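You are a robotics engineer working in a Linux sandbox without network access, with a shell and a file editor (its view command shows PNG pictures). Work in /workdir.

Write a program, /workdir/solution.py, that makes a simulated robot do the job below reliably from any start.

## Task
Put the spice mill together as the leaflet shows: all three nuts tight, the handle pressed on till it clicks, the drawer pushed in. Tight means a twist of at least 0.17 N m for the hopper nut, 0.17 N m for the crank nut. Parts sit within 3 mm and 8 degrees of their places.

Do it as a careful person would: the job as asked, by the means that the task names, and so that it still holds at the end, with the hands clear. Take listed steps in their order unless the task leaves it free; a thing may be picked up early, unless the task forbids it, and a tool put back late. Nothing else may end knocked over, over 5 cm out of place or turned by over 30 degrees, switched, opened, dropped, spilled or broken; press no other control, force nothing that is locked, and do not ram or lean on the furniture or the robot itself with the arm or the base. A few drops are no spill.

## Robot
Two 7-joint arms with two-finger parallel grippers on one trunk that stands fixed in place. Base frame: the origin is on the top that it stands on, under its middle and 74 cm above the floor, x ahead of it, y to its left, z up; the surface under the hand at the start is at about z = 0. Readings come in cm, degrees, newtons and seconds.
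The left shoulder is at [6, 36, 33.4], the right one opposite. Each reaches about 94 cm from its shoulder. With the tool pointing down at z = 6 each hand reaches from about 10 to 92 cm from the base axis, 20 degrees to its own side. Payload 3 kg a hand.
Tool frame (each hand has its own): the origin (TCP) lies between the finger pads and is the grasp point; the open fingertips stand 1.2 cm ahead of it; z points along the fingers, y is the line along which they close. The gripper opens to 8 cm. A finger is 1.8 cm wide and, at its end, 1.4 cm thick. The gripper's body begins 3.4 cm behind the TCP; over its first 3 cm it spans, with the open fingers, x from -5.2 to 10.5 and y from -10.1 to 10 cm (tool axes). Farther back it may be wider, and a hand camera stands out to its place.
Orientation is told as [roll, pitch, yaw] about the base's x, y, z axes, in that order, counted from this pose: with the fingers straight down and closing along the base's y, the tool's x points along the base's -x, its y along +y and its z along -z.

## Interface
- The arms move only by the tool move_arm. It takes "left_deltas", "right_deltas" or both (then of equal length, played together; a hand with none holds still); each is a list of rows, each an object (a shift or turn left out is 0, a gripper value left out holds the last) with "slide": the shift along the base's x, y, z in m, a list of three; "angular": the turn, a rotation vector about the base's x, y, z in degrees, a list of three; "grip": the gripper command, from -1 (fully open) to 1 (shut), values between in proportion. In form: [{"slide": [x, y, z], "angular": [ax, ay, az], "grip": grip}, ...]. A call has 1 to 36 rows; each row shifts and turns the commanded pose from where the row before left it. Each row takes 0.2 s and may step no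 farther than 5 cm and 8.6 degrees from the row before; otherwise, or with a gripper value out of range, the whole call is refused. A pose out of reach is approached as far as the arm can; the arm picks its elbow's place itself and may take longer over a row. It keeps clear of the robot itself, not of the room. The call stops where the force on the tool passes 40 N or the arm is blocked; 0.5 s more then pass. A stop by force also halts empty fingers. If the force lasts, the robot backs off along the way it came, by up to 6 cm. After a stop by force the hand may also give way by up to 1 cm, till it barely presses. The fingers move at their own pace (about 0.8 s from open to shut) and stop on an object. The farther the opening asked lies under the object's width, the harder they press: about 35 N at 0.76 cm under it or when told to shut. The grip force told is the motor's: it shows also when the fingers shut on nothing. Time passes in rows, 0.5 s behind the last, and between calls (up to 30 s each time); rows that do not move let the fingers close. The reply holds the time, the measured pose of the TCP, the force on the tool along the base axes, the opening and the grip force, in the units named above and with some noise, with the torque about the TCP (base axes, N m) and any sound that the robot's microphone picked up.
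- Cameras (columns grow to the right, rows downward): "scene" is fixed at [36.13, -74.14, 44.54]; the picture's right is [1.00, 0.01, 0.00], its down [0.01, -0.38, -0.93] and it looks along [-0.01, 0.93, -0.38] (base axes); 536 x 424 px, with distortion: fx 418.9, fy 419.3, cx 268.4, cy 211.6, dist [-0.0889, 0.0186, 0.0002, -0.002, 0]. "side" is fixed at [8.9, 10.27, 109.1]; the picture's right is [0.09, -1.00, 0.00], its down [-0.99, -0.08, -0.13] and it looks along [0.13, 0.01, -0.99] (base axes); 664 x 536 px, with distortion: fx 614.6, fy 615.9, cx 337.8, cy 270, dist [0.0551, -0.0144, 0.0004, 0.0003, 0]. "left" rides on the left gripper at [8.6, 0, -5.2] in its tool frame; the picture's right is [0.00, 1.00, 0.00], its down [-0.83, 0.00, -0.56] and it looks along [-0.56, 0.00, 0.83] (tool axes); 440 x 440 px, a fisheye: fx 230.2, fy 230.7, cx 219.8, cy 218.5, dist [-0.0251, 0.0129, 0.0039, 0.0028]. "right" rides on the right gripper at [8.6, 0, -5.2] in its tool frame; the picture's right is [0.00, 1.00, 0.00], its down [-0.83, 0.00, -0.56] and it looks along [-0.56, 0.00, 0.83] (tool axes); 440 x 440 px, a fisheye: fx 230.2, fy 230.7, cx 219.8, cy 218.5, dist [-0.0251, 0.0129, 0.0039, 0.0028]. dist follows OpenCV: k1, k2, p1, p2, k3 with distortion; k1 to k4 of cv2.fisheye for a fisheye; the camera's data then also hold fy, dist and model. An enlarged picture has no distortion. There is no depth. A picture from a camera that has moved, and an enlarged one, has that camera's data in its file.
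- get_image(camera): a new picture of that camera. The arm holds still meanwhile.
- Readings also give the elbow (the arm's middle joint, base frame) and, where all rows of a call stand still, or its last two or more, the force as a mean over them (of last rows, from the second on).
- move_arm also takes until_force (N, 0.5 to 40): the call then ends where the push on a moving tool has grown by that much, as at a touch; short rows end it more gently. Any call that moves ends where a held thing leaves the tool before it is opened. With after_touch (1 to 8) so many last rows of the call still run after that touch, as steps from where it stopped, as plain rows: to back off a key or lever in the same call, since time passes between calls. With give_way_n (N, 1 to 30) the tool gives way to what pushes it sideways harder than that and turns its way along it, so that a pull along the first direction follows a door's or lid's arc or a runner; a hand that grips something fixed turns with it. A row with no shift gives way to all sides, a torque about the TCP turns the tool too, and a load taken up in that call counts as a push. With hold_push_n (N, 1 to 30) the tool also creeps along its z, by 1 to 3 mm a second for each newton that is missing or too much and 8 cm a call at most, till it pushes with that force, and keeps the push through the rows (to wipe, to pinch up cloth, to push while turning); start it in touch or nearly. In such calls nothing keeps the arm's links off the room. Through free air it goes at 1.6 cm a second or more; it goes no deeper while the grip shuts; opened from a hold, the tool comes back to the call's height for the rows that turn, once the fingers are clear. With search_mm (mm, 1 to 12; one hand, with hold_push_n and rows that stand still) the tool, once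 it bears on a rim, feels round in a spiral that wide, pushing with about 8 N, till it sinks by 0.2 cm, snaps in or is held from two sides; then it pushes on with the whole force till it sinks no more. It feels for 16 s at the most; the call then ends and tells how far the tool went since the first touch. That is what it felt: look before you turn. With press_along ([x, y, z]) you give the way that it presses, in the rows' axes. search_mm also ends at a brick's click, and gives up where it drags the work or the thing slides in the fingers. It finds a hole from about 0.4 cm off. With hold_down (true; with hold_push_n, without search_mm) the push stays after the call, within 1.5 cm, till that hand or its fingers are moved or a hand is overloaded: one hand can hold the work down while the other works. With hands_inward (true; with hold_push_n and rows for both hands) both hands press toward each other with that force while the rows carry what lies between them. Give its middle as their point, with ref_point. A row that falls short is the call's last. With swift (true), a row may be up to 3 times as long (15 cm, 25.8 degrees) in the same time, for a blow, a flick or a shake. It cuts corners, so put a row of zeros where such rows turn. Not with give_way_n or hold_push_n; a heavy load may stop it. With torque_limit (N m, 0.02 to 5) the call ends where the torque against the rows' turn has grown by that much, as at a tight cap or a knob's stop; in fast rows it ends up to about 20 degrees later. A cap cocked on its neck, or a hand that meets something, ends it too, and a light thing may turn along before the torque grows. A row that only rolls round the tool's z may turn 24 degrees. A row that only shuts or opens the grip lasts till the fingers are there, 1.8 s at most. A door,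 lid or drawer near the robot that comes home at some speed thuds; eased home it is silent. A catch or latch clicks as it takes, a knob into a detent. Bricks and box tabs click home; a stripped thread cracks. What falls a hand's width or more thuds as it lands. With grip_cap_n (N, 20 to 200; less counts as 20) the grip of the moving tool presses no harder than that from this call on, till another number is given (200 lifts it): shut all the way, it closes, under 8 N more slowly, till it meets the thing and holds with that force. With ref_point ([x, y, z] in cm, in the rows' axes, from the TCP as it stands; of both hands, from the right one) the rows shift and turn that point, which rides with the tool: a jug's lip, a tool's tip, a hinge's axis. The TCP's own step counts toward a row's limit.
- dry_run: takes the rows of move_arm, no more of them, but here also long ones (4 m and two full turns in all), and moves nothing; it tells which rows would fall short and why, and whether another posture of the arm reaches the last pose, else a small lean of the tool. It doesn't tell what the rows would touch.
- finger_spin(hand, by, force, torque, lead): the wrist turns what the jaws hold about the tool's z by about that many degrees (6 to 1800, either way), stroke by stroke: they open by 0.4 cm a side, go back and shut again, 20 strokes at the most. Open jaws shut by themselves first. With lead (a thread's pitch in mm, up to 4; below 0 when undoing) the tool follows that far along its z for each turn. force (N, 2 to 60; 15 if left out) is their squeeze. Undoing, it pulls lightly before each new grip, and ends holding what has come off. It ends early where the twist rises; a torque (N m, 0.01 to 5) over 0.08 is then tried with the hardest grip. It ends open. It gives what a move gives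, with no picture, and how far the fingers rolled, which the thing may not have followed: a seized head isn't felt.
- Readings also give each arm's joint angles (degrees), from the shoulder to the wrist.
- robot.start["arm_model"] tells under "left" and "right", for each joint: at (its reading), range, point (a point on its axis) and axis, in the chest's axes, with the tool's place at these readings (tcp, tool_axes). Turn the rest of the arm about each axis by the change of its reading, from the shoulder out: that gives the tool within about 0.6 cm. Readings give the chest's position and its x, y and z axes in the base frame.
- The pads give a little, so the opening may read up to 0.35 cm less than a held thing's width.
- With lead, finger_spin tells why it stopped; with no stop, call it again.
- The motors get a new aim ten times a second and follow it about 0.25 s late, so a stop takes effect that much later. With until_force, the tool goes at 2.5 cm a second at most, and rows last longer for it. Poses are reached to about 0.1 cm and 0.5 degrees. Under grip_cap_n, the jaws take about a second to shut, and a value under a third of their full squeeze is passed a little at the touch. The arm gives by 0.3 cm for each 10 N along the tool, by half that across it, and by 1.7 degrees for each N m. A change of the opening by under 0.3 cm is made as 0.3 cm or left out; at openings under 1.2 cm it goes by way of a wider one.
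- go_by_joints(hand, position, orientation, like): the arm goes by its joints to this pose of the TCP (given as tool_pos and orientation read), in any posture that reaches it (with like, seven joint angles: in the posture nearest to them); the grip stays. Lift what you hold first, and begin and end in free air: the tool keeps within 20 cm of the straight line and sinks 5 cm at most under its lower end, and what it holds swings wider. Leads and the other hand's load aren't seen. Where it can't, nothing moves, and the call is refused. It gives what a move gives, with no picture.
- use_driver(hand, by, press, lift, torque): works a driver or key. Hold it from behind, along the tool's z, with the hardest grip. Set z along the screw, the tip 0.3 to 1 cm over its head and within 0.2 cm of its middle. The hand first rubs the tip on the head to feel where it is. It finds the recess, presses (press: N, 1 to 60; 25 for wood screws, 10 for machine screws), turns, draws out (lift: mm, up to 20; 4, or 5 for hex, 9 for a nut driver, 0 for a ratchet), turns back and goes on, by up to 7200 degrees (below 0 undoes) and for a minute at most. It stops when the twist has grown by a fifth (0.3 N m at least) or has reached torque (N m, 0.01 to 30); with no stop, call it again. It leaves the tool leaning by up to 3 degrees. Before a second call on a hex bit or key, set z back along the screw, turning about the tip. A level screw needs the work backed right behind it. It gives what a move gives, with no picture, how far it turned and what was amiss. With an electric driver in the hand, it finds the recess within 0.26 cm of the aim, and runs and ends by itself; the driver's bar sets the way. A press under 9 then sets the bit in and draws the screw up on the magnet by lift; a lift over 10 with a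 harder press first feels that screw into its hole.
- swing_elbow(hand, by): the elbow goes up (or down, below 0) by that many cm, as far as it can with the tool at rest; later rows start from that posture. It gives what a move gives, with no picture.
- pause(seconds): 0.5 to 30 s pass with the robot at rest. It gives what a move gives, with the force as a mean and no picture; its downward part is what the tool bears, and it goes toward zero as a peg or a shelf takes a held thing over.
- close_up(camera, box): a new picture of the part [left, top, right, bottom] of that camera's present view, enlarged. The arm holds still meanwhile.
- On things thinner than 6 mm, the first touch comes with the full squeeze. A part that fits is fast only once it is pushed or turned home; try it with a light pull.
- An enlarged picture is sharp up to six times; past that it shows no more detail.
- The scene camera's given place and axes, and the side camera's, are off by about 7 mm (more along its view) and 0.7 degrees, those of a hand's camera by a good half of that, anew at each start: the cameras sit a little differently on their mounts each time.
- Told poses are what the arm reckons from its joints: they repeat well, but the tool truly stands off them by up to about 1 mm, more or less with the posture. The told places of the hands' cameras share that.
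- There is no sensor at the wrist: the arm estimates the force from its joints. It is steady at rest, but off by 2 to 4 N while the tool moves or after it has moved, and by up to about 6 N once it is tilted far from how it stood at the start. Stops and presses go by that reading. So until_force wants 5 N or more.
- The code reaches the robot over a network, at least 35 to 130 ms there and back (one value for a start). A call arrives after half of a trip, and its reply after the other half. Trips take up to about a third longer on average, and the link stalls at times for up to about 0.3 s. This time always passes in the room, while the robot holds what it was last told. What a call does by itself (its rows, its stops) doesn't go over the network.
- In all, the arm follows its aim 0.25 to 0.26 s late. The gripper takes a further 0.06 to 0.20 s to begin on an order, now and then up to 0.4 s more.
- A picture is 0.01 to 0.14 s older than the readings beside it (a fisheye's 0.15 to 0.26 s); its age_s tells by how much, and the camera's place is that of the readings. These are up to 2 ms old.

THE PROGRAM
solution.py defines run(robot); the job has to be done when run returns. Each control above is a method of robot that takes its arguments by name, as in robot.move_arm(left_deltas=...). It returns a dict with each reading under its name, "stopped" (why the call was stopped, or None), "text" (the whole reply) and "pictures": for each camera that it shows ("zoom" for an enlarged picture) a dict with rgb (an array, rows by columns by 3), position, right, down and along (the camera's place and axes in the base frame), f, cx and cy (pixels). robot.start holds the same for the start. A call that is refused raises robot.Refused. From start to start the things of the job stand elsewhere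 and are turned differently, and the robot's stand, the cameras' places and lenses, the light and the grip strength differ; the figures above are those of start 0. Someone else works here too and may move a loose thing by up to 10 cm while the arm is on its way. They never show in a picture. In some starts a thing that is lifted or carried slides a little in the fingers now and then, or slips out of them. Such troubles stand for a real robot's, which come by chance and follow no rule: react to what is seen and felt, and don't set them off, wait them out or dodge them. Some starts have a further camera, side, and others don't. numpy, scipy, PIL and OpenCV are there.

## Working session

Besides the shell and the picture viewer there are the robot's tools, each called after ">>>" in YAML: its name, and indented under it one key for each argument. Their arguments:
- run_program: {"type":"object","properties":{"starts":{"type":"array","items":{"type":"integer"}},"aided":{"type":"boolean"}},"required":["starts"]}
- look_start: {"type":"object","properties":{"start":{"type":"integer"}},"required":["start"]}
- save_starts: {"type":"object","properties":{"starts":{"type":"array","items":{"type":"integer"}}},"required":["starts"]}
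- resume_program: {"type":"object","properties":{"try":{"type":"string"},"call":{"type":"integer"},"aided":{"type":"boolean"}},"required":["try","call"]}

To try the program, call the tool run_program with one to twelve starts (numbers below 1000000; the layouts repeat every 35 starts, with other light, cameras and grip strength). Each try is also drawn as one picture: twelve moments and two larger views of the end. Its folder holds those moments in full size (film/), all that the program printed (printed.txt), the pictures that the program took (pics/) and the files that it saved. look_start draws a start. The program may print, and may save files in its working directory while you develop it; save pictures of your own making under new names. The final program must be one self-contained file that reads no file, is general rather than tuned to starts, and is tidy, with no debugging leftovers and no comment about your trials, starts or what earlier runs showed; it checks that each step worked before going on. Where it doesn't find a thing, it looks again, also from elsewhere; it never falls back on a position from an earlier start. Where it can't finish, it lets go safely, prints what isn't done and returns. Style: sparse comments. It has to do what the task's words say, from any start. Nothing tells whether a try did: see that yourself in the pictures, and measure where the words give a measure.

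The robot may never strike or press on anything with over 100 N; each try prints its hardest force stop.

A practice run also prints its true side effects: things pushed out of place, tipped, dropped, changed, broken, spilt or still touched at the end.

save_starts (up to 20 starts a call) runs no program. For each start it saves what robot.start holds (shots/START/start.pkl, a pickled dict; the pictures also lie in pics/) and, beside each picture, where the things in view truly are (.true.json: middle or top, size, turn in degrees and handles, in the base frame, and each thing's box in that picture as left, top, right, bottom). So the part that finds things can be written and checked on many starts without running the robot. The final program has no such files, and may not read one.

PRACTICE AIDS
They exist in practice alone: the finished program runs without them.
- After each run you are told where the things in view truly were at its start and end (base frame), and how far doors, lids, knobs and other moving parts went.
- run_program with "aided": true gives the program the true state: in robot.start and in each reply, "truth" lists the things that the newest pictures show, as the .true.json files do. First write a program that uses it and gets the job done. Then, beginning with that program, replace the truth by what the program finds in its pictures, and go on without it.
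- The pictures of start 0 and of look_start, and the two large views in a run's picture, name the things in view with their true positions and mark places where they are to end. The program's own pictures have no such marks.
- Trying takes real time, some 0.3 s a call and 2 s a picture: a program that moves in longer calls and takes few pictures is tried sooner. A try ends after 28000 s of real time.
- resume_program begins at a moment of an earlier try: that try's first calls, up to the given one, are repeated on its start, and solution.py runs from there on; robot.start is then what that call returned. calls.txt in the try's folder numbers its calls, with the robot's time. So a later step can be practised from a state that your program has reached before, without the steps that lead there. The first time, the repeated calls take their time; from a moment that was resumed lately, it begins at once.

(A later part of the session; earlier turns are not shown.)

```bash
cd /workdir && cat src/c_eye.py src/d_parts.py
```

```text
# ---------------------------------------------------------------- pictures and model fitting

class View:
    """A picture with its camera; mount corrects the camera's told place."""

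    def __init__(self, picture, mount=np.eye(4)):
        self.rgb = picture['rgb']
        axes = Rotation.from_matrix(np.c_[picture['right'], picture['down'], picture['along']]).as_matrix()
        self.told, self.mount = frame(picture['position'], axes), mount
        self.focal = np.array([picture['f'], picture.get('fy', picture['f'])])
        self.centre = np.array([picture['cx'], picture['cy']])
        self.lens, self.dist = picture.get('model'), picture.get('dist')
        self.size = np.array(self.rgb.shape[1::-1])
        self.slopes = {}

    @property
    def pose(self):
        return self.told @ self.mount

    def pixels(self, local):
        xy, z = local[..., :2], local[..., 2:]
        if self.lens == 'fisheye':
            r = norm(xy)[..., None] + 1e-9
            t = np.arctan2(r, z)
            xy = xy / r * t * np.polyval([*self.dist[::-1], 1], t * t)
        else:
            xy = xy / np.maximum(z, 1e-3)
            if self.dist is not None:
                xy = xy * np.polyval([self.dist[1], self.dist[0], 1], np.minimum(norm(xy)[..., None] ** 2, 2))
        return xy * self.focal + self.centre

    def project(self, points):
        return self.pixels(apply(inv(self.pose), points))

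    def inside(self, uv, border=3):
        return ((uv > border) & (uv < self.size - 1 - border)).all(-1)

    def slope(self, blur):
        """Colour gradients along the columns and the rows."""
        if blur not in self.slopes:
            image = cv2.GaussianBlur(np.log(self.rgb.astype(np.float32) + 25), (0, 0), blur)
            self.slopes[blur] = [cv2.Sobel(image, cv2.CV_32F, *d, scale=blur * 2.5 / 8) for d in ((1, 0), (0, 1))]
        return self.slopes[blur]

    def ridges(self, spread):
        """Edge strength for eight directions, shrunk so that a pixel is about this spread; and its scale."""
        shrink = 2 ** int(np.clip(np.log2(spread / 1.2), 0, 3))
        if ('ridges', shrink) not in self.slopes:
            gx, gy = self.slope(1.0 if shrink < 4 else 2.0)
            xx, xy, yy = ((a * b).mean(2) for a, b in ((gx, gx), (gx, gy), (gy, gy)))
            layers = []
            for a in np.arange(8) * np.pi / 8:
                across = np.maximum(xx * np.cos(a) ** 2 + xy * np.sin(2 * a) + yy * np.sin(a) ** 2, 0)
                layer = saturate(np.sqrt(across), 2 * np.sqrt(np.maximum(xx + yy - across, 0))).astype(np.float32)
                layer = cv2.dilate(layer, np.ones((shrink | 1, shrink | 1), np.uint8))[::shrink, ::shrink]
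                layers.append(np.pad(cv2.GaussianBlur(layer, (0, 0), 0.8), 1))
            self.slopes['ridges', shrink] = np.array(layers)
        return self.slopes['ridges', shrink], shrink

    def contrast(self, uv, normal, blur):
        """Step in log brightness across and along lines through these pixels."""
        gx, gy = (sample(g, uv) for g in self.slope(blur))
        nx, ny = normal[..., :1], normal[..., 1:]
        return norm(gx * nx + gy * ny) / 3 ** 0.5, norm(gy * nx - gx * ny) / 3 ** 0.5


def sample(image, uv):
    flat = uv.reshape(-1, 2).astype(np.float32)
    padded = np.r_[flat, np.zeros((-len(flat) % 1024, 2), np.float32)].reshape(-1, 1024, 2)
    values = cv2.remap(image, padded, None, cv2.INTER_LINEAR)
    return values.reshape(-1, *image.shape[2:])[:len(flat)].reshape(uv.shape[:-1] + image.shape[2:])


def saturate(across, along, level=0.06):
    square = np.maximum(across - 0.7 * along, 0) ** 2
    return square / (square + level ** 2)


class Mesh:
    """Surfaces, each stretched over closed loops with equally many points, and loops marked on them."""

    def __init__(self, *surfaces, marks=()):
        triangles, edges, normals = [], [], []
        for loop in marks:
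            edges.append(np.stack([loop, np.roll(loop, -1, 0)], 1))
            normals.append(np.tile([X, Y], (len(loop), 1, 1)))
        for loops in surfaces:
            a = np.array(loops, float)
            b = np.roll(a, -1, 1)
            n = np.cross(b[1:] - a[:-1], a[1:] - b[:-1])
            n = np.where(norm(n)[..., None] > 1e-9, unit(n), np.nan)
            triangles += [np.stack(t, 2).reshape(-1, 3, 3) for t in ((a[:-1], b[:-1], b[1:]), (a[:-1], b[1:], a[1:]))]
            for ends, sides in (((a[1:-1], b[1:-1]), (n[:-1], n[1:])), ((a[:-1], a[1:]), (np.roll(n, 1, 1), n))):
                edges.append(np.stack(ends, 2).reshape(-1, 2, 3))
                normals.append(np.stack(sides, 2).reshape(-1, 2, 3))
        triangles, edges, normals = map(np.concatenate, (triangles, edges, normals))
        self.triangles = triangles[norm(np.cross(*(triangles[:, 1:] - triangles[:, :1]).transpose(1, 0, 2))) > 1e-6]
        bend = (normals[:, 0] * normals[:, 1]).sum(-1)
        keep = (bend < 0.9999) & (norm(edges[:, 1] - edges[:, 0]) > 1e-4)
        self.edges, self.normals, self.sharp = edges[keep], normals[keep], bend[keep] < 0.55
        self.points = np.unique(self.triangles.reshape(-1, 3).round(2), axis=0)

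    def joined(self, other, T):
        both = copy.copy(self)
        for name in ('triangles', 'edges', 'points'):
            setattr(both, name, np.r_[getattr(self, name), apply(T, getattr(other, name))])
        both.normals, both.sharp = np.r_[self.normals, other.normals @ T[:3, :3].T], np.r_[self.sharp, other.sharp]
        return both

    def hides(self, eye, points):
        corners = (self.triangles - eye).transpose(0, 2, 1)
        corners = corners[np.abs(np.linalg.det(corners)) > 1e-6]
        rays = (points - eye).astype(np.float32)
        a, b, c = (rays @ row.T for row in np.linalg.inv(corners).astype(np.float32).transpose(1, 0, 2))
        return ((np.minimum(np.minimum(a, b), c) > -1e-4) & (a + b + c > 1 + 0.08 / norm(rays)[:, None])).any(1)

    def outline(self, eye):
        """The creases and the contour edges as seen from eye."""
        facing = np.einsum('eij,ej->ei', self.normals, self.edges.mean(1) - eye)
        return self.edges[self.sharp | (facing.prod(1) < 0)]


def traced(view, mesh, T, screens=(), count=300):
    """Points and tangents on the outline that shows in this view, less what the screens (mesh, pose) hide."""
    eye = view.pose[:3, 3]
    edges = mesh.outline(apply(inv(T), eye))
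    run = edges[:, 1] - edges[:, 0]
    seen = norm(np.cross(run, unit(edges.mean(1) - apply(inv(T), eye)))) + 1e-6
    end = np.cumsum(seen)
    s = (np.arange(10 * count) + 0.5) * end[-1] / (10 * count)
    i = np.searchsorted(end, s)
    points, tangents = edges[i, 1] - run[i] * ((end[i] - s) / seen[i])[:, None], unit(run[i])
    keep = np.flatnonzero(view.inside(view.project(apply(T, points))))
    keep = keep[::len(keep) // (2 * count) + 1]
    for screen, S in ((mesh, T), *screens):
        keep = keep[~screen.hides(apply(inv(S), eye), apply(inv(S) @ T, points[keep]))]
    return points[keep], tangents[keep]


def drawn(view, T, points, tangents):
    uv = view.project(apply(T, points))
    run = unit(view.project(apply(T, points + 0.01 * tangents)) - uv)
    return uv, run[:, ::-1] * (1, -1)


def matched(view, uv, normal, reach):
    """Offset to the likeliest edge on each normal, and its weight."""
    blur = 1.0 if reach < 5 else 2.0
    t = np.arange(-int(2.5 * reach / blur) - 2, int(2.5 * reach / blur) + 3) * blur
    across, along = view.contrast(uv[:, None] + t[:, None] * normal[:, None], normal[:, None], blur)
    peak = (across[:, 1:-1] >= across[:, 2:]) & (across[:, 1:-1] > across[:, :-2])
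    worth = (saturate(across, along) * (1 + np.minimum(across, 0.5)) * np.exp(-t * t / 2 / reach ** 2))[:, 1:-1] * peak
    rows, i = np.arange(len(uv)), worth.argmax(1)
    a, b, c = (across[rows, i + k] for k in range(3))
    return t[i + 1] + blur * np.clip((a - c) / (2 * (a - 2 * b + c) - 1e-9), -0.5, 0.5), worth[rows, i]


def nudge(x):
    return frame(x[:3], turn(x[3:]))


def fit(views, mesh, pose_of, spread, reach=0.4, screens=(), count=300, mount_of=None, start=None):
    """Finds the parameters, each with this spread about zero, that lay the mesh on the views' edges.

    pose_of(x, view) gives the mesh's pose; returns x and the share of the outline that is seen.
    """
    spread = np.array(spread, float)
    x = np.zeros(len(spread)) if start is None else np.array(start, float)

    def pose(x, view):
        if mount_of:
            view.mount = mount_of(x)
        return pose_of(x, view)

    for stage, share in enumerate((1, 0.7, 0.5, 0.35, 0.25, 0.15, 0.1, 0.05, 0.0, 0.0, 0.0)):
        if stage in (0, 4, 8):
            lines = [traced(v, mesh, pose(x, v), screens(v) if callable(screens) else screens, count) for v in views]
        H, g, found = np.diag(spread ** -2.0), -x / spread ** 2, [np.zeros(20)]
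        for view, (points, tangents) in zip(views, lines):
            if len(points) < 5:
                continue
            T = pose(x, view)
            uv, normal = drawn(view, T, points, tangents)
            pixels = max(1.3, share * reach * view.focal[0] / norm(apply(T, points[0]) - view.pose[:3, 3]))
            offset, weight = matched(view, uv, normal, pixels)
            J = np.stack([((view.project(apply(pose(x + d, view), points)) - uv) * normal).sum(1) / 1e-3
                          for d in 1e-3 * np.eye(len(x))], 1)
            found.append(np.minimum(weight, 1))
            weight = weight * 60 / count / pixels ** 2
            H, g = H + J.T @ (J * weight[:, None]), g + J.T @ (weight * offset)
        x = x + np.linalg.solve(H, g)
    for view in views:
        pose(x, view)
    return x, np.concatenate(found).mean()


def grid(reach, step, axes=(X, Y)):
    steps = np.arange(-int(reach / step), int(reach / step) + 1) * step
    shifts = np.array(list(itertools.product(steps, repeat=len(axes)))) @ np.array(axes)
    return shifts[norm(shifts) <= reach + 1e-6]


def search(view, mesh, poses, shifts, step, screens=(), keep=1):
    """The poses, each tried with all these shifts, whose outlines best meet the view's edges, as (score, pose)."""
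    eye, found = view.pose, []
    layers, shrink = view.ridges(step * view.focal[0] / norm(poses[0][:3, 3] - eye[:3, 3]))
    for T in poses:
        points, tangents = traced(view, mesh, T, screens, 90)
        if len(points) < 10:
            continue
        normal = drawn(view, T, points, tangents)[1]
        way = np.round(np.arctan2(normal[:, 1], normal[:, 0]) * 8 / np.pi).astype(int) % 8
        local = apply(inv(eye) @ T, points).astype(np.float32) + (shifts @ eye[:3, :3]).astype(np.float32)[:, None]
        cells = np.clip(view.pixels(local) / shrink + 1.5, 0, np.array(layers.shape[:0:-1]) - 1).astype(int)
        score = layers[way, cells[..., 1], cells[..., 0]].sum(1) / (len(points) + 5)
        for _ in range(keep):
            best = score.argmax()
            found.append((score[best], shifted(T, shifts[best])))
            score = np.where(norm(shifts - shifts[best]) > 2.1 * step, score, 0)
    return sorted(found, key=lambda item: -item[0])[:keep]


def refine(views, mesh, T, spread, reach=0.3, screens=(), axes=np.eye(3), pivot=(0, 0, 0)):
    """Fits a pose near T; spread is that of the shifts along and the turns about these axes."""
    centre = apply(T, pivot)

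    def pose_of(x, _=None):
        R = turn(axes @ x[3:])
        return frame(centre + axes @ x[:3] + R @ (T[:3, 3] - centre), R @ T[:3, :3])

    x, score = fit(views, mesh, pose_of, np.maximum(spread, 1e-3), reach, screens)
    return score, pose_of(x)


def lifted(outline, z):
    return np.c_[outline, np.full(len(outline), z)]


def circle(radius, x=0.0, count=36):
    a = np.linspace(0, 2 * np.pi, count, endpoint=False)
    return np.c_[x + radius * np.cos(a), radius * np.sin(a)]


def oblong(hx, hy, rounding=0.0, x=0.0, y=0.0):
    arc = np.linspace(0, 90, 6) if rounding else np.array([45.0])
    a = np.radians(np.concatenate([arc + 90 * k for k in range(4)]))
    corner = np.repeat([(1, 1), (-1, 1), (-1, -1), (1, -1)], len(arc), 0) * (hx - rounding, hy - rounding)
    return corner + rounding * np.c_[np.cos(a), np.sin(a)] + (x, y)


def polygon(angles, sides):
    """Where rays at these angles meet a convex outline given by its sides (heading, distance)."""
    a, (normal, distance) = np.radians(angles), np.array(sides, float).T
    r = 1 / (np.cos(a[:, None] - np.radians(normal)) / distance).max(1)
    return np.c_[r * np.cos(a), r * np.sin(a)]


def regular(angles, count, distance):
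    return polygon(angles, [(360 / count * k, distance) for k in range(count)])


def stack(*layers):
    return [lifted(outline, z) for outline, z in layers]


def prism(outline, low, high):
    middle = 0 * outline + outline.mean(0)
    return stack((middle, low), (outline, low), (outline, high), (middle, high))


def lathe(*profile, x=0.0, count=36):
    return stack(*[(circle(r, x, count), z) for r, z in profile])


# ---------------------------------------------------------------- the parts
# Each part's frame has its origin on its axis, level with its foot. Fronts face -y.

CASE_TOP, BEARING, STUD_X, STUD_TOP, FRONT, SILL = 8.6, 6.42, 7.2, 10.5, -5.49, 1.0


def on_front(half_width, low, high):
    return apply(at(0, FRONT, roll=90), lifted(oblong(half_width, (high - low) / 2, y=(high + low) / 2), 0))


def case_mesh():
    corner = heading((8.65, -FRONT))
    angles = np.sort(np.r_[0:360:10, corner, 180 - corner, 180 + corner, 360 - corner])
    body = polygon(angles, [(0, 8.65), (90, -FRONT), (180, 8.65), (270, -FRONT)])
    pocket, bore = regular(angles, 6, 2.15), 1.7 * unit(body)
    wood = stack((0.9 * body, SILL), (body, SILL), (body, CASE_TOP), (pocket * 1.043, CASE_TOP),
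                 (pocket, CASE_TOP - 0.1), (pocket, 6.9), (bore, 6.9), (bore, 5.5))
    studs = [lathe((0.3, CASE_TOP), (0.3, STUD_TOP - 0.1), (0.22, STUD_TOP), (0, STUD_TOP), x=x, count=16)
             for x in (STUD_X, -STUD_X)]
    return Mesh(prism(oblong(9.49, 6.6, 0.3), 0.2, 0.8), wood, prism(oblong(2.5, 0.81), 5.6, BEARING), *studs,
                marks=[lifted(circle(0.48), BEARING), lifted(pocket, CASE_TOP - 0.1),
                       on_front(4.28, SILL, 4.55), on_front(4.0, 4.95, 6.55)])


def hopper_mesh():
    quarter = np.array([(8.7, 0.84), (8.62, 1.13), (8.42, 1.38), (8.16, 1.53), (2.9, 2.85)])
    half = np.r_[quarter, quarter[::-1] * (-1, 1)]
    holes = [lifted(circle(0.36, x, 16), 0.47) for x in (STUD_X, -STUD_X)]
    bowl = lathe((2.85, 0.47), (2.76, 0.47), (3.6, 4.5), (3.3, 4.5), (2.46, 0.47))
    return Mesh(prism(np.r_[half, -half], 0, 0.47), bowl,
                marks=[lifted(oblong(3.18, 0.9), 4.5), lifted(circle(0.55), 4.5), *holes])


def spindle_mesh():
    return Mesh(lathe((0, 0), (0.25, 0), (0.33, 0.1), (0.33, 0.95), (1.3, 0.95), (1.3, 1.62), (0.665, 3.58),
                      (0.5, 3.58), (0.5, 8.9), (0, 8.9), count=24),
                prism(oblong(0.354, 0.354), 8.9, 9.68),
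                lathe((0.293, 9.68), (0.293, 10.7), (0.21, 10.78), (0, 10.78), count=16))


def ring_mesh():
    flats = regular(np.arange(0, 360, 10), 6, 2.1)
    return Mesh(stack((0.9 * flats, 0), (flats, 0), (flats, 2.4), (circle(1.65), 2.4), (circle(1.28), 1.2),
                      (circle(1.45), 0), (0.9 * flats, 0)), marks=[lifted(circle(1.28), 1.2)])


def crank_mesh():
    hub, tip = oblong(4.63, 0.89, 0.42, 3.59), oblong(4.63, 0.89, 0.7, 3.59)
    return Mesh(prism(np.r_[tip[:6], hub[6:18], tip[18:]], 0, 0.78),
                lathe((0.4, 0.78), (0.4, 2.28), (0.3, 2.38), (0, 2.38), x=STUD_X, count=16),
                marks=[lifted(oblong(0.385, 0.385), 0.78)])


def drawer_mesh():
    outer, inner = oblong(4.17, 4.7, 0.25, y=4.7), oblong(3.85, 4.38, 0.05, y=4.7)
    middle = 0 * outer + (0, 4.7)
    knob = lathe((0.45, 0), (0.45, 0.8), (0.87, 1.18), (0.87, 1.98), (0, 1.98), count=24)
    return Mesh(stack((middle, 0), (outer, 0), (outer, 3.25), (inner, 3.25), (inner, 0.4), (middle, 0.4)),
                prism(oblong(4.78, 0.37, y=-0.5), 0, 3.75), apply(at(0, -0.87, 1.92, roll=90), knob))


def washer(radius, hole, height, bevel):
    return Mesh(lathe((0.9, 0), (radius - bevel, 0), (radius, bevel), (radius, height - bevel),
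                      (radius - bevel, height), (hole, height), (hole, 0), (0.9, 0)))


def post(radius, low, high, x=0.0, y=0.0):
    return block(at(x, y, (low + high) / 2), (radius, radius, (high - low) / 2), radius)


def slab(hx, hy, low, high, x=0.0, y=0.0):
    return block(at(x, y, (low + high) / 2), (hx, hy, (high - low) / 2))


def across(width, z, yaws=range(0, 360, 20), x=0.0, y=0.0):
    """Holds (frame, width): the pads meet at the frame's origin, closing along its y."""
    return [(at(x, y, z, yaw), width) for yaw in yaws]


def endwise(width):
    return [(at(z=width / 2, roll=roll), width) for roll in (90, -90)]


class Kind:
    """A part's shape and how it is handled.

    The mesh is to see it by, the blocks to avoid it and the spheres to carry it. A turn by period maps it on
    itself (0: any turn). It is fitted by one of its holds and may be shifted about by the spare ones too.
    Besides upright it can lie in the rests given as (pitch, roll).
    """

    def __init__(self, name, mesh, blocks, spheres=(), period=360, holds=(), spare=(), rests=()):
        self.name, self.mesh, self.blocks, self.period = name, mesh, blocks, period
        self.holds, self.spare = list(holds), list(spare)
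        self.spheres = np.array(spheres, float).reshape(-1, 4)
        self.middle = (mesh.points.min(0) + mesh.points.max(0)) / 2
        self.radius = norm(mesh.points - self.middle).max()
        self.rests = []
        for pitch, roll in ((0, 0), *rests):
            T = at(pitch=pitch, roll=roll)
            self.rests.append(shifted(T, -np.r_[apply(T, self.middle)[:2], apply(T, mesh.points)[:, 2].min()]))


CASE = Kind('case', case_mesh(),
            [slab(9.5, 6.6, 0, SILL), slab(8.7, 5.5, 0, CASE_TOP), post(0.3, 8, STUD_TOP, STUD_X),
             post(0.3, 8, STUD_TOP, -STUD_X)])
HOLDER = Kind('holder', Mesh(prism(oblong(3, 3), 0, 1.8)), [slab(3, 3, 0, 1.8)], period=90)
SPINDLE = Kind('spindle', spindle_mesh(), [post(1.3, 1, 3), post(0.5, 0, 9), post(0.35, 9, 10.8)],
               [(0, 0, 1.5, 1.5)] + bead((0, 0, 4), (0, 0, 10), 0.7, 4), 90,
               across(1.0, 7.65, range(0, 360, 30)), rests=[(96.3, 0)])
RING = Kind('burr ring', ring_mesh(), [post(2.4, 0, 2.4)], [(*p, 1.2, 1.2) for p in circle(1.3, count=6)], 60,
            across(4.2, 1.75, range(30, 360, 60)), endwise(2.4), [(90, 0), (180, 0)])
HOPPER = Kind('hopper', hopper_mesh(), [slab(8.7, 1.9, 0, 0.5), slab(5.5, 2.8, 0, 0.5), post(3.6, 0, 4.5)],
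              [(0, 0, 3.3, 3.3)] + [(x, y, 1, 1) for x in (-7.8, -5.5, 5.5, 7.8) for y in (-1, 1)], 180,
              across(1.8, 4.3, (0, 180)) + across(7.0, 4.4), rests=[(0, 99.5), (180, 0)])
NUT = Kind('hopper nut', washer(1.25, 0.32, 1.3, 0.07), [post(1.25, 0, 1.3)], [(0, 0, 1.2, 1.2)], 0,
           across(2.4, 1.0), rests=[(90, 0)])
COLLAR = Kind('collar', washer(1.2, 0.535, 1.1, 0.06), [post(1.2, 0, 1.1)], [(0, 0, 1.2, 1.2)], 0,
              across(2.35, 1.0), rests=[(90, 0)])
CRANK = Kind('crank', crank_mesh(), [slab(4.65, 0.9, 0, 0.8, 3.6), post(0.4, 0, 2.4, STUD_X)],
             bead((-0.2, 0, 0.9), (7.4, 0, 0.9), 0.9, 6), 360, across(1.78, 1.0, (0, 180), x=1.6),
             across(1.78, 0.5, (0, 180), x=4) + across(0.8, 1.9, (60, 90, 120, 240, 270, 300), x=STUD_X),
             [(0, 90), (0, -90), (-11.4, 180)])
CAP = Kind('crank nut', Mesh(lathe((0, 1.4), (0.32, 1.4), (0.32, 0), (1.25, 0), (1.25, 1.24), (1.11, 1.68),
                                   (0.65, 1.9), (0, 2.0)), marks=[lifted(circle(1.11), 1.68)]),
           [post(1.25, 0, 2)], [(0, 0, 1.25, 1.25)], 0, across(2.4, 1.0), rests=[(90, 0), (180, 0)])
HANDLE = Kind('handle', Mesh(lathe((0, 1.7), (0.41, 1.7), (0.41, 0), (0.96, 0), (1.21, 0.8), (1.315, 1.9),
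                                   (1.3, 3.0), (0.77, 3.5), (0, 3.52))),
              [post(1.3, 0, 3.5)], [(0, 0, 1.2, 1.15), (0, 0, 2.3, 1.25)], 0,
              across(2.6, 2.3), endwise(3.5), [(94, 0), (180, 0)])
DRAWER = Kind('drawer', drawer_mesh(),
              [slab(4.2, 4.7, 0, 3.3, y=4.7), slab(4.8, 0.45, 0, 3.8, y=-0.45), slab(0.9, 1, 1, 2.8, y=-1.9)],
              [(x, y, 1.8, 1.8) for x in (-3, 0, 3) for y in (0.5, 3, 5.5, 8)], 360,
              across(1.74, 1.92, (90, 270), y=-2.45),
              across(0.32, 2.5, (90, 270), 4, 3.5) + across(0.32, 2.5, (90, 270), -4, 3.5)
              + across(0.32, 2.5, (0, 180), 0, 9.24), [(90, 0), (-90, 0), (180, 0)])
LEAFLET = Kind('leaflet', Mesh(apply(at(roll=54.5), prism(oblong(21, 16.2, y=16.2), -0.3, 0))),
               [block(at(roll=54.5) @ at(0, 16.2, -1), (21.5, 16.6, 1.4)), slab(15, 5, 0, 12, y=15),
                slab(150, 5, 0, 150, y=27)])


class Part:
    """A thing on the table; once it is fitted, seat is its pose on the case."""

    def __init__(self, kind, pose=None):
        self.kind, self.pose, self.seat = kind, pose, None

    @property
    def middle(self):
        return apply(self.pose, self.kind.middle)

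    @property
    def points(self):
        return apply(self.pose, self.kind.mesh.points)


def gripper_mesh(width):
    fingers = [prism(oblong(hx, hy, y=side * (width / 2 + y)), low, high) for side in (-1, 1)
               for hx, hy, y, low, high in ((1.0, 0.72, 0.66, -0.7, 1.25), (1.15, 0.8, 1.5, -1.8, -0.6), (1.2, 1.0, 1.9, -4, -1.7))]
    return Mesh(*fingers, prism(oblong(2.1, 10.2), -9, -3.3))
```

```bash
cd /workdir && cat src/e_robot.py src/f_look.py
```

```text
# ---------------------------------------------------------------- the robot

CAMERA = frame((8.6, 0, -5.2), unit(np.array([[0, 1, 0], [-0.827, 0, -0.562], [-0.562, 0, 0.827]])).T)


def opening(width):
    return float(np.clip(1 - width / 4, -1, 1))


class Hand:
    def __init__(self, cell, name):
        start = cell.robot.start
        self.cell, self.name = cell, name
        self.arm = Kinematics(start['arm_model'][name], np.array(start['chest position']))
        self.mount = np.eye(4)
        self.held, self.grasp = None, None

    def read(self, what):
        return np.array(self.cell.state[f'{self.name}_{what}'], float)

    @property
    def other(self):
        return next(hand for hand in self.cell.hands if hand is not self)

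    @property
    def q(self):
        return self.read('joint angles')

    @property
    def width(self):
        return float(self.read('width'))

    @property
    def pose(self):
        roll, pitch, yaw = self.read('orientation')
        return at(*self.read('tool_pos'), yaw, pitch, roll) @ DOWN

    def riders(self, width=None):
        spheres = finger_spheres(self.width if width is None else width)
        if self.held:
            load = self.held.kind.spheres
            spheres = np.r_[spheres, np.c_[apply(self.grasp, load[:, :3]), load[:, 3]]]
        return spheres

    def room(self, width=None, without=(), alone=False):
        """This arm's room; alone: as it will be once the other arm is parked."""
        other = self.other
        centres, radii = other.arm.spheres(other.home if alone else other.q, other.riders())
        return Room(self.arm, self.riders(width), self.cell.blocks(without), self.cell.stand, (centres[0], radii))

    def rows(self, T, step=3.0, swing=7.0):
        now = self.pose
        shift, swivel = T[:3, 3] - now[:3, 3], turn_between(now, T)
        count = int(max(norm(shift) / step, norm(swivel) / swing)) + 1
        return [{'slide': list(shift / count / 100), 'angular': list(swivel / count)}] * count

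    def play(self, rows, **options):
        for i in range(0, len(rows), 36):
            reply = self.cell.call('move_arm', **{f'{self.name}_deltas': rows[i:i + 36]}, **options)
            if reply['stopped']:
                break
        return reply

    def line(self, T, step=3.0, swing=7.0, **options):
        return self.play(self.rows(T, step, swing), **options)

    def settle(self, T):
        """Goes to T and takes up what friction in the joints leaves over."""
        self.line(T, 2.0)
        for _ in range(4):
            now = self.pose
            if norm(T[:3, 3] - now[:3, 3]) < 0.05 and norm(turn_between(now, T)) < 0.4:
                break
            self.line(blend(now, T, 0.6))

    def grip(self, width, **options):
        return self.play([{'grip': opening(width)}], **options)

    def hop(self, q, T=None):
        T = self.arm.tool(q) if T is None else T
        angles = Rotation.from_matrix((T @ DOWN)[:3, :3]).as_euler('xyz', degrees=True)
        try:
            reply = self.cell.call('go_by_joints', hand=self.name, position=T[:3, 3].tolist(),
                                   orientation=angles.tolist(), like=q.tolist())
        except self.cell.robot.Refused as why:
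            log('REFUSED', self.name, why, self.q, q.round(1), self.other.q)  #D
            for share in np.linspace(self.q, q, 5)[1:]:
                reply = self.line(self.arm.tool(share))
        if reply['stopped']:
            raise Failed(f"the {self.name} arm was stopped: {reply['stopped']}")

    def travel(self, goal, T=None, without=()):
        """Goes to these joint angles round whatever is in the way."""
        last = self.q
        for point in self.room(without=without).path(last, goal):
            count = int(np.abs(point - last)[:6].max() / 60) + 1
            for q in np.linspace(last, point, count + 1)[1:]:
                self.hop(q, T if np.allclose(q, goal) else None)
            last = point

    @property
    def screens(self):
        screens = [(gripper_mesh(self.width), self.pose)]
        return screens + [(self.held.kind.mesh, self.pose @ self.grasp)] if self.held else screens

    def picture(self):
        return View(self.cell.call('get_image', camera=self.name)['pictures'][self.name], self.mount)

    def zoom(self, points, margin=1.0):
        """An enlarged picture that holds these points."""
        wide = self.cell.lenses[self.name]
        local = apply(inv(self.pose @ CAMERA @ self.mount), points)
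        uv = wide.pixels(local)
        half = np.ptp(uv, axis=0).max() / 2 + margin * wide.focal[0] / norm(local).min()
        half = int(np.clip(half, wide.size[0] / 12, wide.size[0] * 0.33))
        middle = np.clip((uv.min(0) + uv.max(0)) / 2, half, wide.size - half).astype(int)
        box = [*(middle - half).tolist(), *(middle + half).tolist()]
        return View(self.cell.call('close_up', camera=self.name, box=box)['pictures']['zoom'], self.mount)


class Cell:
    """The robot and what it knows of the table."""

    def __init__(self, robot):
        self.robot, self.state = robot, robot.start
        self.hands = [Hand(self, name) for name in HANDS]
        self.stand = stand_blocks([hand.arm.shoulder for hand in self.hands])
        self.lenses = {name: View(picture) for name, picture in robot.start['pictures'].items()}
        self.parts, self.sides = {}, {-1: 66, 1: 66}
        for hand in self.hands:
            T = at(36, 48 * np.sign(hand.arm.shoulder[1]), 42) @ DOWN
            postures = hand.arm.postures(T)
            hand.home = postures[(hand.arm.awkwardness(postures) + norm(postures - hand.q) / 300).argmin()]

    @property
    def case(self):
        return self.parts['case']

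    def call(self, control, **arguments):
        reply = getattr(self.robot, control)(**arguments)
        if 'left_tool_pos' in reply:
            self.state = reply
        dbg_call(self, control, arguments, reply)  #D
        return reply

    def blocks(self, without=()):
        """The things on the table, and the sides, of which no more is known to be free than the parts need."""
        known = [part for part in self.parts.values() if part.pose is not None]
        held = [hand.held for hand in self.hands]
        for side in (-1, 1):
            self.sides[side] = max([self.sides[side]] + [side * part.middle[1] + 14 for part in known])
        return [slab(150, 50, 0, 150, y=side * (y + 50)) for side, y in self.sides.items()] + [
            (part.pose @ T, half, rounding) for part in known if part not in without and part not in held
            for T, half, rounding in part.kind.blocks]


# ---------------------------------------------------------------- looking

SURE = 0.42


def back(T, by):
    return T @ at(z=-by)


def park(hand):
    if np.abs(hand.q - hand.home).max() > 15:
        hand.travel(hand.home)


def screens_for(hand, part):
    others = [p for p in hand.cell.parts.values() if p not in (part, hand.held) and p.pose is not None
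              and p.kind is not LEAFLET and norm(p.middle - part.middle) < p.kind.radius + part.kind.radius + 3]
    return hand.screens + [(p.kind.mesh, p.pose) for p in others]


def move_part(cell, part, pose):
    part.pose = pose
    if part.kind is CASE:
        for other in cell.parts.values():
            if other.seat is not None:
                other.pose = pose @ other.seat


def sight(hand, part, reach=0.8):
    """Measures a part that stands near where it is thought to be; tells how well it fits."""
    kind, screens = part.kind, screens_for(hand, part)
    view = hand.zoom(part.points, reach + 0.3)
    swing = min(np.degrees(reach / kind.radius), 15) if kind.period or abs(part.pose[2, 2]) < 0.5 else 0
    centre = at(*part.middle)
    poses = [centre @ at(yaw=a) @ inv(centre) @ part.pose for a in np.unique(np.linspace(-swing, swing, 5))]
    found = search(view, kind.mesh, poses, grid(reach, reach / 6), reach / 6, screens)
    if not found:
        return 0.0
    score, pose = refine([view], kind.mesh, found[0][1], (0.3, 0.3, 0.05, 0, 0, swing), 0.2, screens, pivot=kind.middle)
    log('sight', kind.name, round(score, 2), round(found[0][0], 2), fmt(pose), 'moved', fmt(inv(part.pose) @ pose))  #D
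    dbg('sight ' + kind.name, view, [(kind.mesh, pose)], screens, kind=kind.name, tool=hand.pose, w=hand.width)  #D
    move_part(hand.cell, part, pose)
    return score


def inspect(hand):
    """Measures how the held part sits in the fingers."""
    part, tool = hand.held, hand.pose
    T, screens = tool @ hand.grasp, hand.screens[:1]
    view = hand.zoom(apply(T, part.kind.mesh.points), 0.6)
    pivot = inv(hand.grasp)[:3, 3]
    score, part.pose = refine([view], part.kind.mesh, T, (0.2, 0.1, 0.2, 1, 2, 2), 0.25, screens, tool[:3, :3], pivot)
    log('inspect', part.kind.name, round(score, 2), 'change', fmt(inv(tool) @ part.pose @ inv(hand.grasp)))  #D
    dbg('held ' + part.kind.name, view, [(part.kind.mesh, part.pose)], screens, kind=part.kind.name, tool=tool, w=hand.width)  #D
    hand.grasp = inv(tool) @ part.pose
    return score


def calibrate(hand):
    """Finds the camera's true place on the hand from views of the case."""
    cell, case = hand.cell, hand.cell.parts['case']
    park(hand.other)
    room, views = hand.room(), []
    plans = [(T, room.follow([T])) for T in (at(*case.pose[:2, 3] + (x, 0), 24) @ DOWN for x in (0, -4, 4))]
    T, (_, (q,)) = min((plan for plan in plans if plan[1]), key=lambda plan: plan[1][0])
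    hand.travel(q, T)
    first = hand.q
    for last in sorted((-160, -45, 70), key=lambda a: abs(a - first[6])):
        hand.travel(np.r_[hand.q[:6], last])
        views.append(hand.zoom(case.points, 2))
    hand.line(shifted(hand.pose, -9 * unit((hand.arm.shoulder - T[:3, 3]) * (0, 1, 0))))
    views.append(hand.zoom(case.points, 2))
    x = None
    for reach in (1.2, 0.3):
        x, score = fit(views, CASE.mesh, lambda x, _: case.pose @ at(x[6], x[7], 0, x[8]), [0.5] * 8 + [2], reach,
                       mount_of=lambda x: nudge(x[:6]), start=x)
    hand.mount = nudge(x[:6])
    move_part(cell, case, case.pose @ at(x[6], x[7], 0, x[8]))
    log('calibrated', hand.name, x.round(3), round(score, 2))  #D
```

```bash
cd /workdir && cat src/g_move.py src/h_steps.py
```

```text
# ---------------------------------------------------------------- picking and placing

Move = collections.namedtuple('Move', 'cost hand grasp width q_from goal q_to')
# How a part is brought to the case: its seats there, the pitches of the grasp, and the tool's poses at a seat.
Fitting = collections.namedtuple('Fitting', 'seats pitches way')


def grasps(holds, pitches):
    return [(hold @ at(pitch=pitch) @ DOWN @ at(z=-0.35), width) for hold, width in holds for pitch in pitches]


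def off_table(grasp, *poses):
    """The grasp, raised on the part till the fingertips clear the table with the part at each of these poses."""
    for pose in poses:
        T = pose @ grasp
        lowest = T[2, 3] + 1.2 * T[2, 2] - 0.9 * abs(T[2, 0]) - 3 * abs(T[2, 1])
        grasp = inv(pose) @ shifted(T, max(0, 0.15 - lowest) * Z)
    return grasp


def turned(seat, period):
    return [seat @ at(yaw=a) for a in range(0, 360, period or 20)]


def spread(width):
    return min(width + 1.6, 8)


def lift_off(part, T):
    return shifted(T, 5 * Z) if part.kind is SPINDLE else shifted(back(T, 4), Z)


def reach_for(room, part, T):
    """Cost and postures for reaching to T at the table and away again, or None."""
    if T[2, 2] < -0.2 and abs(T[2, 1]) < 0.15:
        return room.follow([back(T, 6), shifted(T, 0.3 * Z), lift_off(part, T)])


def plan_fitting(cell, part, pose, fitting):
    """The best way to take the part from this pose straight to the case, or None."""
    case, moves = cell.case.pose, []
    for hand in cell.hands:
        rooms, at_seat = {}, {}
        for grasp, width in grasps(part.kind.holds, fitting.pitches):
            room = rooms.setdefault(width, hand.room(spread(width), (part,), alone=True))
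            grasp = off_table(grasp, pose)
            pick = reach_for(room, part, pose @ grasp)
            for seat in fitting.seats if pick else ():
                key = (width, *(seat @ grasp).round(2).ravel())
                if key not in at_seat:
                    at_seat[key] = room.follow(fitting.way(case @ seat @ grasp))
                if at_seat[key]:
                    cost, postures = at_seat[key]
                    cost += pick[0] + norm(pick[1][-1] - postures[0]) / 250 + 1 + grasp[2, 2] + width / 10
                    moves.append(Move(cost, hand, grasp, width, pick[1][0], seat, postures[0]))
    return min(moves, key=lambda move: move.cost, default=None)


def free_spots(cell, part):
    """A few places on the table with room for the part and a hand."""
    spots = np.array([(x, y, 0) for x in range(16, 50, 2) for y in range(-40, 42, 2)], float)
    room = np.min([block_distance(blk, spots + h * Z) + (3 if blk[0][2, 3] + blk[1][2] < 2.6 else 0)
                   for blk in cell.blocks((part,)) + cell.stand for h in (1, 8)], 0) - part.kind.radius
    worth = np.where(room > 4.5, np.minimum(room, 11) - norm(spots - part.middle) / 12, -np.inf)
    while np.isfinite(worth.max()):
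        spot = spots[worth.argmax()]
        yield spot
        worth[norm(spots - spot) < 14] = -np.inf


def plan_shifts(cell, part, pose):
    """Ways to set the part down elsewhere and no less upright."""
    kind = part.kind
    rests = [rest for rest in sorted(kind.rests, key=lambda T: -T[2, 2]) if rest[2, 2] > pose[2, 2] - 0.3]
    picks = []
    for hand in cell.hands:
        for grasp, width in grasps(kind.holds + kind.spare, range(0, 360, 10)):
            if (pose @ grasp)[2, 2] < -0.2:
                room = hand.room(spread(width), (part,), alone=True)
                pick = reach_for(room, part, pose @ off_table(grasp, pose))
                if pick:
                    picks.append((pick[0] + 1 + (pose @ grasp)[2, 2], hand, grasp, width, room))
    picks.sort(key=lambda pick: pick[0])
    for rest, spot in itertools.product(rests, list(itertools.islice(free_spots(cell, part), 4))):
        moves = []
        usable = [p for p in picks if (rest @ p[2])[2, 2] < -0.2 and abs((rest @ p[2])[2, 1]) < 0.15]
        for _, hand, grasp, width, room in usable[:8]:
            grasp = off_table(grasp, pose, rest)
            pick = reach_for(room, part, pose @ grasp)
            for goal in (at(*spot, yaw) @ rest for yaw in range(0, 360, 30) if pick):
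                put = reach_for(room, part, goal @ grasp)
                if put:
                    cost = pick[0] + put[0] + norm(pick[1][-1] - put[1][-1]) / 250
                    moves.append(Move(cost, hand, grasp, width, pick[1][0], goal, put[1][-1]))
        yield from sorted(moves, key=lambda move: move.cost)[:2]


def plan_shift(cell, part, pose, fitting, depth):
    """A move on the table after which the part can be fitted with at most depth more such moves."""
    for move in itertools.islice(plan_shifts(cell, part, pose), 10):
        if plan_shift(cell, part, move.goal, fitting, depth - 1) if depth else \
                plan_fitting(cell, part, move.goal, fitting):
            return move


def take(part, move):
    hand = move.hand
    park(hand.other)
    hand.grip(spread(move.width))
    hand.travel(move.q_from, back(part.pose @ move.grasp, 6))
    if sight(hand, part) < SURE:
        raise Failed(f'the {part.kind.name} is not where it was')
    T = part.pose @ move.grasp
    hand.line(back(T, 3))
    hand.line(T, 0.5, until_force=12)
    hand.settle(T)
    hand.grip(0)
    log('gripped', brief(hand.cell.state, hand.name))  #D
    if not -0.45 < hand.width - move.width < 0.3:
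        raise Failed(f'the fingers missed the {part.kind.name}')
    hand.held, hand.grasp = part, inv(hand.pose) @ part.pose
    hand.grasp[1, 3] = inv(move.grasp)[1, 3]
    hand.line(lift_off(part, hand.pose), 1.5)
    inspect(hand)


def let_go(hand, width, seat=None):
    part, hand.held = hand.held, None
    part.seat, part.pose = seat, hand.pose @ hand.grasp if seat is None else hand.cell.case.pose @ seat
    hand.grip(width)


def put(part, move):
    hand = move.hand
    hand.travel(move.q_to, lift_off(part, move.goal @ move.grasp))
    inspect(hand)
    T = move.goal @ inv(hand.grasp)
    hand.line(shifted(T, Z))
    hand.line(shifted(T, -0.1 * Z), 0.2, until_force=6)
    log('put', brief(hand.cell.state, hand.name))  #D
    let_go(hand, spread(move.width))
    part.pose = move.goal
    hand.line(back(hand.pose, 6))


def fetch(cell, part, fitting):
    """Brings the part over its seat, setting it down on the way if it needs another grasp."""
    for _ in range(5):
        move = plan_fitting(cell, part, part.pose, fitting)
        if move:
            log('fit plan', part.kind.name, move.hand.name, round(move.cost, 2), move.width, fmt(move.grasp @ DOWN))  #D
            take(part, move)
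            move.hand.travel(move.q_to, fitting.way(cell.case.pose @ move.goal @ move.grasp)[0])
            return move
        move = next(filter(None, (plan_shift(cell, part, part.pose, fitting, depth) for depth in range(3))), None)
        if not move:
            break
        log('shift plan', part.kind.name, move.hand.name, round(move.cost, 2), fmt(part.pose @ move.grasp @ DOWN), fmt(move.goal))  #D
        take(part, move)
        put(part, move)
    raise Failed(f'no way to bring the {part.kind.name} to its place')


def seat_pose(hand, seat):
    return hand.cell.case.pose @ seat @ inv(hand.grasp)


def line_up(hand, seat, offset):
    """Holds the part at this offset from its seat, going by pictures of both."""
    for reach in (0.8, 0.4):
        sight(hand, hand.cell.case, reach)
        inspect(hand)
        hand.settle(shifted(seat_pose(hand, seat), offset))
    log('aligned', brief(hand.cell.state, hand.name))  #D


def height_over(hand, seat):
    return hand.pose[2, 3] - seat_pose(hand, seat)[2, 3]


def feel_in(hand, seat, height, slack=0.35):
    """Lowers the held part to this height over its seat, feeling round where it bears on a rim."""
    hand.line(shifted(seat_pose(hand, seat), (height - 0.15) * Z), 0.15, until_force=6)
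    log('lowered', round(height_over(hand, seat), 2), brief(hand.cell.state, hand.name))  #D
    for _ in range(2):
        if height_over(hand, seat) > height + slack:
            hand.play([{}] * 5, hold_push_n=8, search_mm=3, press_along=[0, 0, -1])
            log('felt', round(height_over(hand, seat), 2), brief(hand.cell.state, hand.name))  #D
    return height_over(hand, seat) <= height + slack


# ---------------------------------------------------------------- the steps

THREAD, CRANK_FOOT = 0.6, 14.35


def from_above(high, low=0.0):
    return lambda T: [shifted(T, high * Z), shifted(T, (low + 0.4) * Z)]


def drop_in(cell, part, seat, pitches, high, near, low=0.0):
    """Lowers the part on its seat from above, and returns the move with the part still in the hand."""
    move = fetch(cell, part, Fitting(turned(seat, part.kind.period), pitches, from_above(high, low)))
    line_up(move.hand, move.goal, near * Z)
    if not feel_in(move.hand, move.goal, low):
        raise Failed(f'the {part.kind.name} does not go in')
    return move


def leave(move, rise=6):
    hand = move.hand
    let_go(hand, min(move.width + 1, 8), move.goal)
    hand.line(shifted(back(hand.pose, rise - 2), 2 * Z))


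def fit_spindle(cell, part):
    leave(drop_in(cell, part, at(z=BEARING - 0.95), (0, 20, -20, 70), 5, 1.5))


def fit_ring(cell, part):
    leave(drop_in(cell, part, at(z=6.95), (45,), 10.5, 2.3, 1.2), 8)


def fit_hopper(cell, part):
    leave(drop_in(cell, part, at(z=CASE_TOP), (0, 20), 9, 3.7))


def fit_collar(cell, part):
    leave(drop_in(cell, part, at(z=13.1), (0, 20), 5.5, 3.6))


def square_yaw(hand):
    """Measures how the spindle's square is turned."""
    spindle = hand.cell.parts['spindle']
    view, screens = hand.zoom(apply(spindle.pose, [8 * Z, 11 * Z]), 0.6), screens_for(hand, spindle)
    fits = [refine([view], SPINDLE.mesh, spindle.pose @ at(yaw=a), (0.05, 0.05, 0.05, 0, 0, 10), 0.15, screens)
            for a in range(0, 90, 15)]
    score, pose = max(fits, key=lambda item: item[0])
    log('square', round(score, 2), round(yaw_of(pose), 1))  #D
    dbg('square', view, [(SPINDLE.mesh, pose)], screens)  #D
    spindle.seat = spindle.seat @ at(yaw=yaw_of(pose) - yaw_of(spindle.pose))
    spindle.pose = hand.cell.case.pose @ spindle.seat


def set_nut(cell, part, seat):
    """Sets a nut on the start of its thread."""
    move = drop_in(cell, part, seat, (0,), 4, 1.9, THREAD)
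    felt = move.hand.pose @ move.hand.grasp
    leave(move)
    part.pose[:2, 3] = felt[:2, 3]


def roll(angle, step):
    count = int(abs(angle) / step - 1e-6) + 1
    return [{'angular': [0, 0, angle / count]}] * count


def plan_strokes(room, centre, swing):
    """The best turn of the tool for strokes about this centre, as (cost, pose, posture above it), or None."""
    plans = []
    for yaw in range(0, 360, 15):
        T = at(*centre, yaw) @ DOWN
        plan = room.follow([shifted(T, 5 * Z), T, T @ at(yaw=-swing), T @ at(yaw=swing)])
        if plan:
            plans.append((plan[0], T, plan[1][0]))
    return min(plans, key=lambda plan: plan[0], default=None)


def run_down(hand, middle, swing):
    """Turns a nut in strokes about the tool's pose middle till it stands and the pads slip round it."""
    middle = middle.copy()

    def rolled():
        return swing - wrap(yaw_of(hand.pose) - yaw_of(middle))

    def regrip():
        hand.play([{'grip': opening(3.4)}] + roll(rolled(), 22))
        return hand.rows(blend(hand.pose, middle @ at(yaw=-swing), 0.7))

    def twists():
        return np.array([hand.play(roll(-5, 5))[f'{hand.name}_moment'][2] for _ in range(12)])

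    done, test_at = 0, 3600 * THREAD + 360
    while done < 3600 * THREAD + 1500:
        reply = hand.play(regrip() + [{'grip': 1}] + roll(-2 * swing, 15), torque_limit=0.45)
        done += max(rolled(), 20)
        log('stroke', round(done), brief(hand.cell.state, hand.name))  #D
        if reply['stopped'] or done > test_at:
            hand.play(regrip())
            idle = twists().mean()
            hand.play(regrip() + [{'grip': 1}])
            felt = twists() - idle
            log('twists', idle.round(2), felt.round(2))  #D
            if np.sort(felt)[-3:].mean() > 0.2:
                return True
            test_at = max(test_at, done + 300)
        else:
            middle[:2, 3] += 0.4 * (hand.pose - middle)[:2, 3]
    return False


def screw(hand, plan, swing):
    _, middle, q = plan
    hand.grip(3.4)
    hand.travel(q, shifted(middle, 5 * Z))
    hand.line(middle, 0.5, until_force=10)
    tight = run_down(hand, middle, swing)
    hand.grip(3.4)
    return tight


def tighten_nut(cell, part):
    centre = part.pose[:3, 3] + 1.5 * Z
    plans = [(hand, plan_strokes(hand.room(3.4, (part,), alone=True), centre, 45)) for hand in cell.hands]
    hand, plan = min((p for p in plans if p[1]), key=lambda p: p[1][0] + norm(p[1][2] - p[0].q) / 100)
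    park(hand.other)
    tight = screw(hand, plan, 45)
    hand.line(back(hand.pose, 6))
    return tight


def plan_stop(cell, cap):
    """Poses for one hand to stand in the crank's way while the other turns the crank nut."""
    crank, centre, stops = cell.parts['crank'], cap.pose[:3, 3], []
    for hand in cell.hands:
        room = hand.room(0, alone=True)
        for yaw, tilt, flip in itertools.product(range(0, 360, 15), (60, 75, 90), (0, 180)):
            T = at(*centre[:2], 0, yaw) @ at(7, 0, 14.1, pitch=tilt) @ at(yaw=flip) @ DOWN
            plan = abs(wrap(yaw - yaw_of(crank.pose))) > 35 and room.follow([back(T, 6), T])
            if plan:
                stops.append((plan[0], hand, T, plan[1]))
    stops.sort(key=lambda stop: stop[0])
    for swing in (45, 30):
        plans = []
        for cost, helper, T, postures in stops[:40]:
            room = helper.other.room(3.4, (cap,))
            centres, radii = helper.arm.spheres(postures[-1], finger_spheres(0))
            room.other = centres[0], radii
            strokes = plan_strokes(room, centre + 1.7 * Z, swing)
            if strokes:
                plans.append((cost + strokes[0], helper, T, postures[0], strokes, swing))
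            if len(plans) == 6:
                break
        if plans:
            return min(plans, key=lambda plan: plan[0])
    raise Failed('no way to hold the crank')


def tighten_cap(cell, cap):
    cost, helper, T, q, strokes, swing = plan_stop(cell, cap)
    log('stop', round(cost, 2), helper.name, fmt(T @ DOWN), q.round(), swing, fmt(strokes[1] @ DOWN))  #D
    hand = helper.other
    park(hand)
    helper.grip(0)
    helper.travel(q, back(T, 6))
    helper.line(T, 0.5, until_force=10)
    tight = screw(hand, strokes, swing)
    helper.line(back(helper.pose, 6))
    return tight


def crank_turn(hand):
    """Measures which way the fitted crank points."""
    cell, crank = hand.cell, hand.cell.parts['crank']
    hub = cell.case.pose @ at(z=CRANK_FOOT)
    view, screens = hand.zoom(apply(hub, lifted(circle(8.5), 1))), screens_for(hand, crank)
    poses = [hub @ at(yaw=yaw, pitch=droop) for yaw in range(0, 360, 4) for droop in (0, 11)]
    found = search(view, CRANK.mesh, poses, grid(0.2, 0.2), 0.25, screens)
    score, pose = refine([view], CRANK.mesh, found[0][1], (0.1, 0.1, 0.1, 2, 2, 4), 0.3, screens)
    log('crank', round(score, 2), fmt(inv(hub) @ pose))  #D
    dbg('crank', view, [(CRANK.mesh, pose)], screens)  #D
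    crank.seat = at(z=CRANK_FOOT, yaw=yaw_of(inv(hub) @ pose))
    crank.pose = cell.case.pose @ crank.seat
    return yaw_of(crank.seat)


def swing_crank(hand, angle):
    """Turns the crank clockwise by its tight nut; the hand stands over the nut."""
    middle = hand.pose
    middle[:3, 3] = hand.cell.parts['crank nut'].pose[:3, 3] + 1.7 * Z
    count = int(abs(angle) / 90) + 1
    for _ in range(count):
        hand.line(middle @ at(yaw=-angle / count / 2), 1.0, 8)
        hand.play([{'grip': 1}] + roll(-angle / count, 8) + [{}, {'grip': opening(3.4)}])
    hand.line(shifted(middle, 6 * Z))
```

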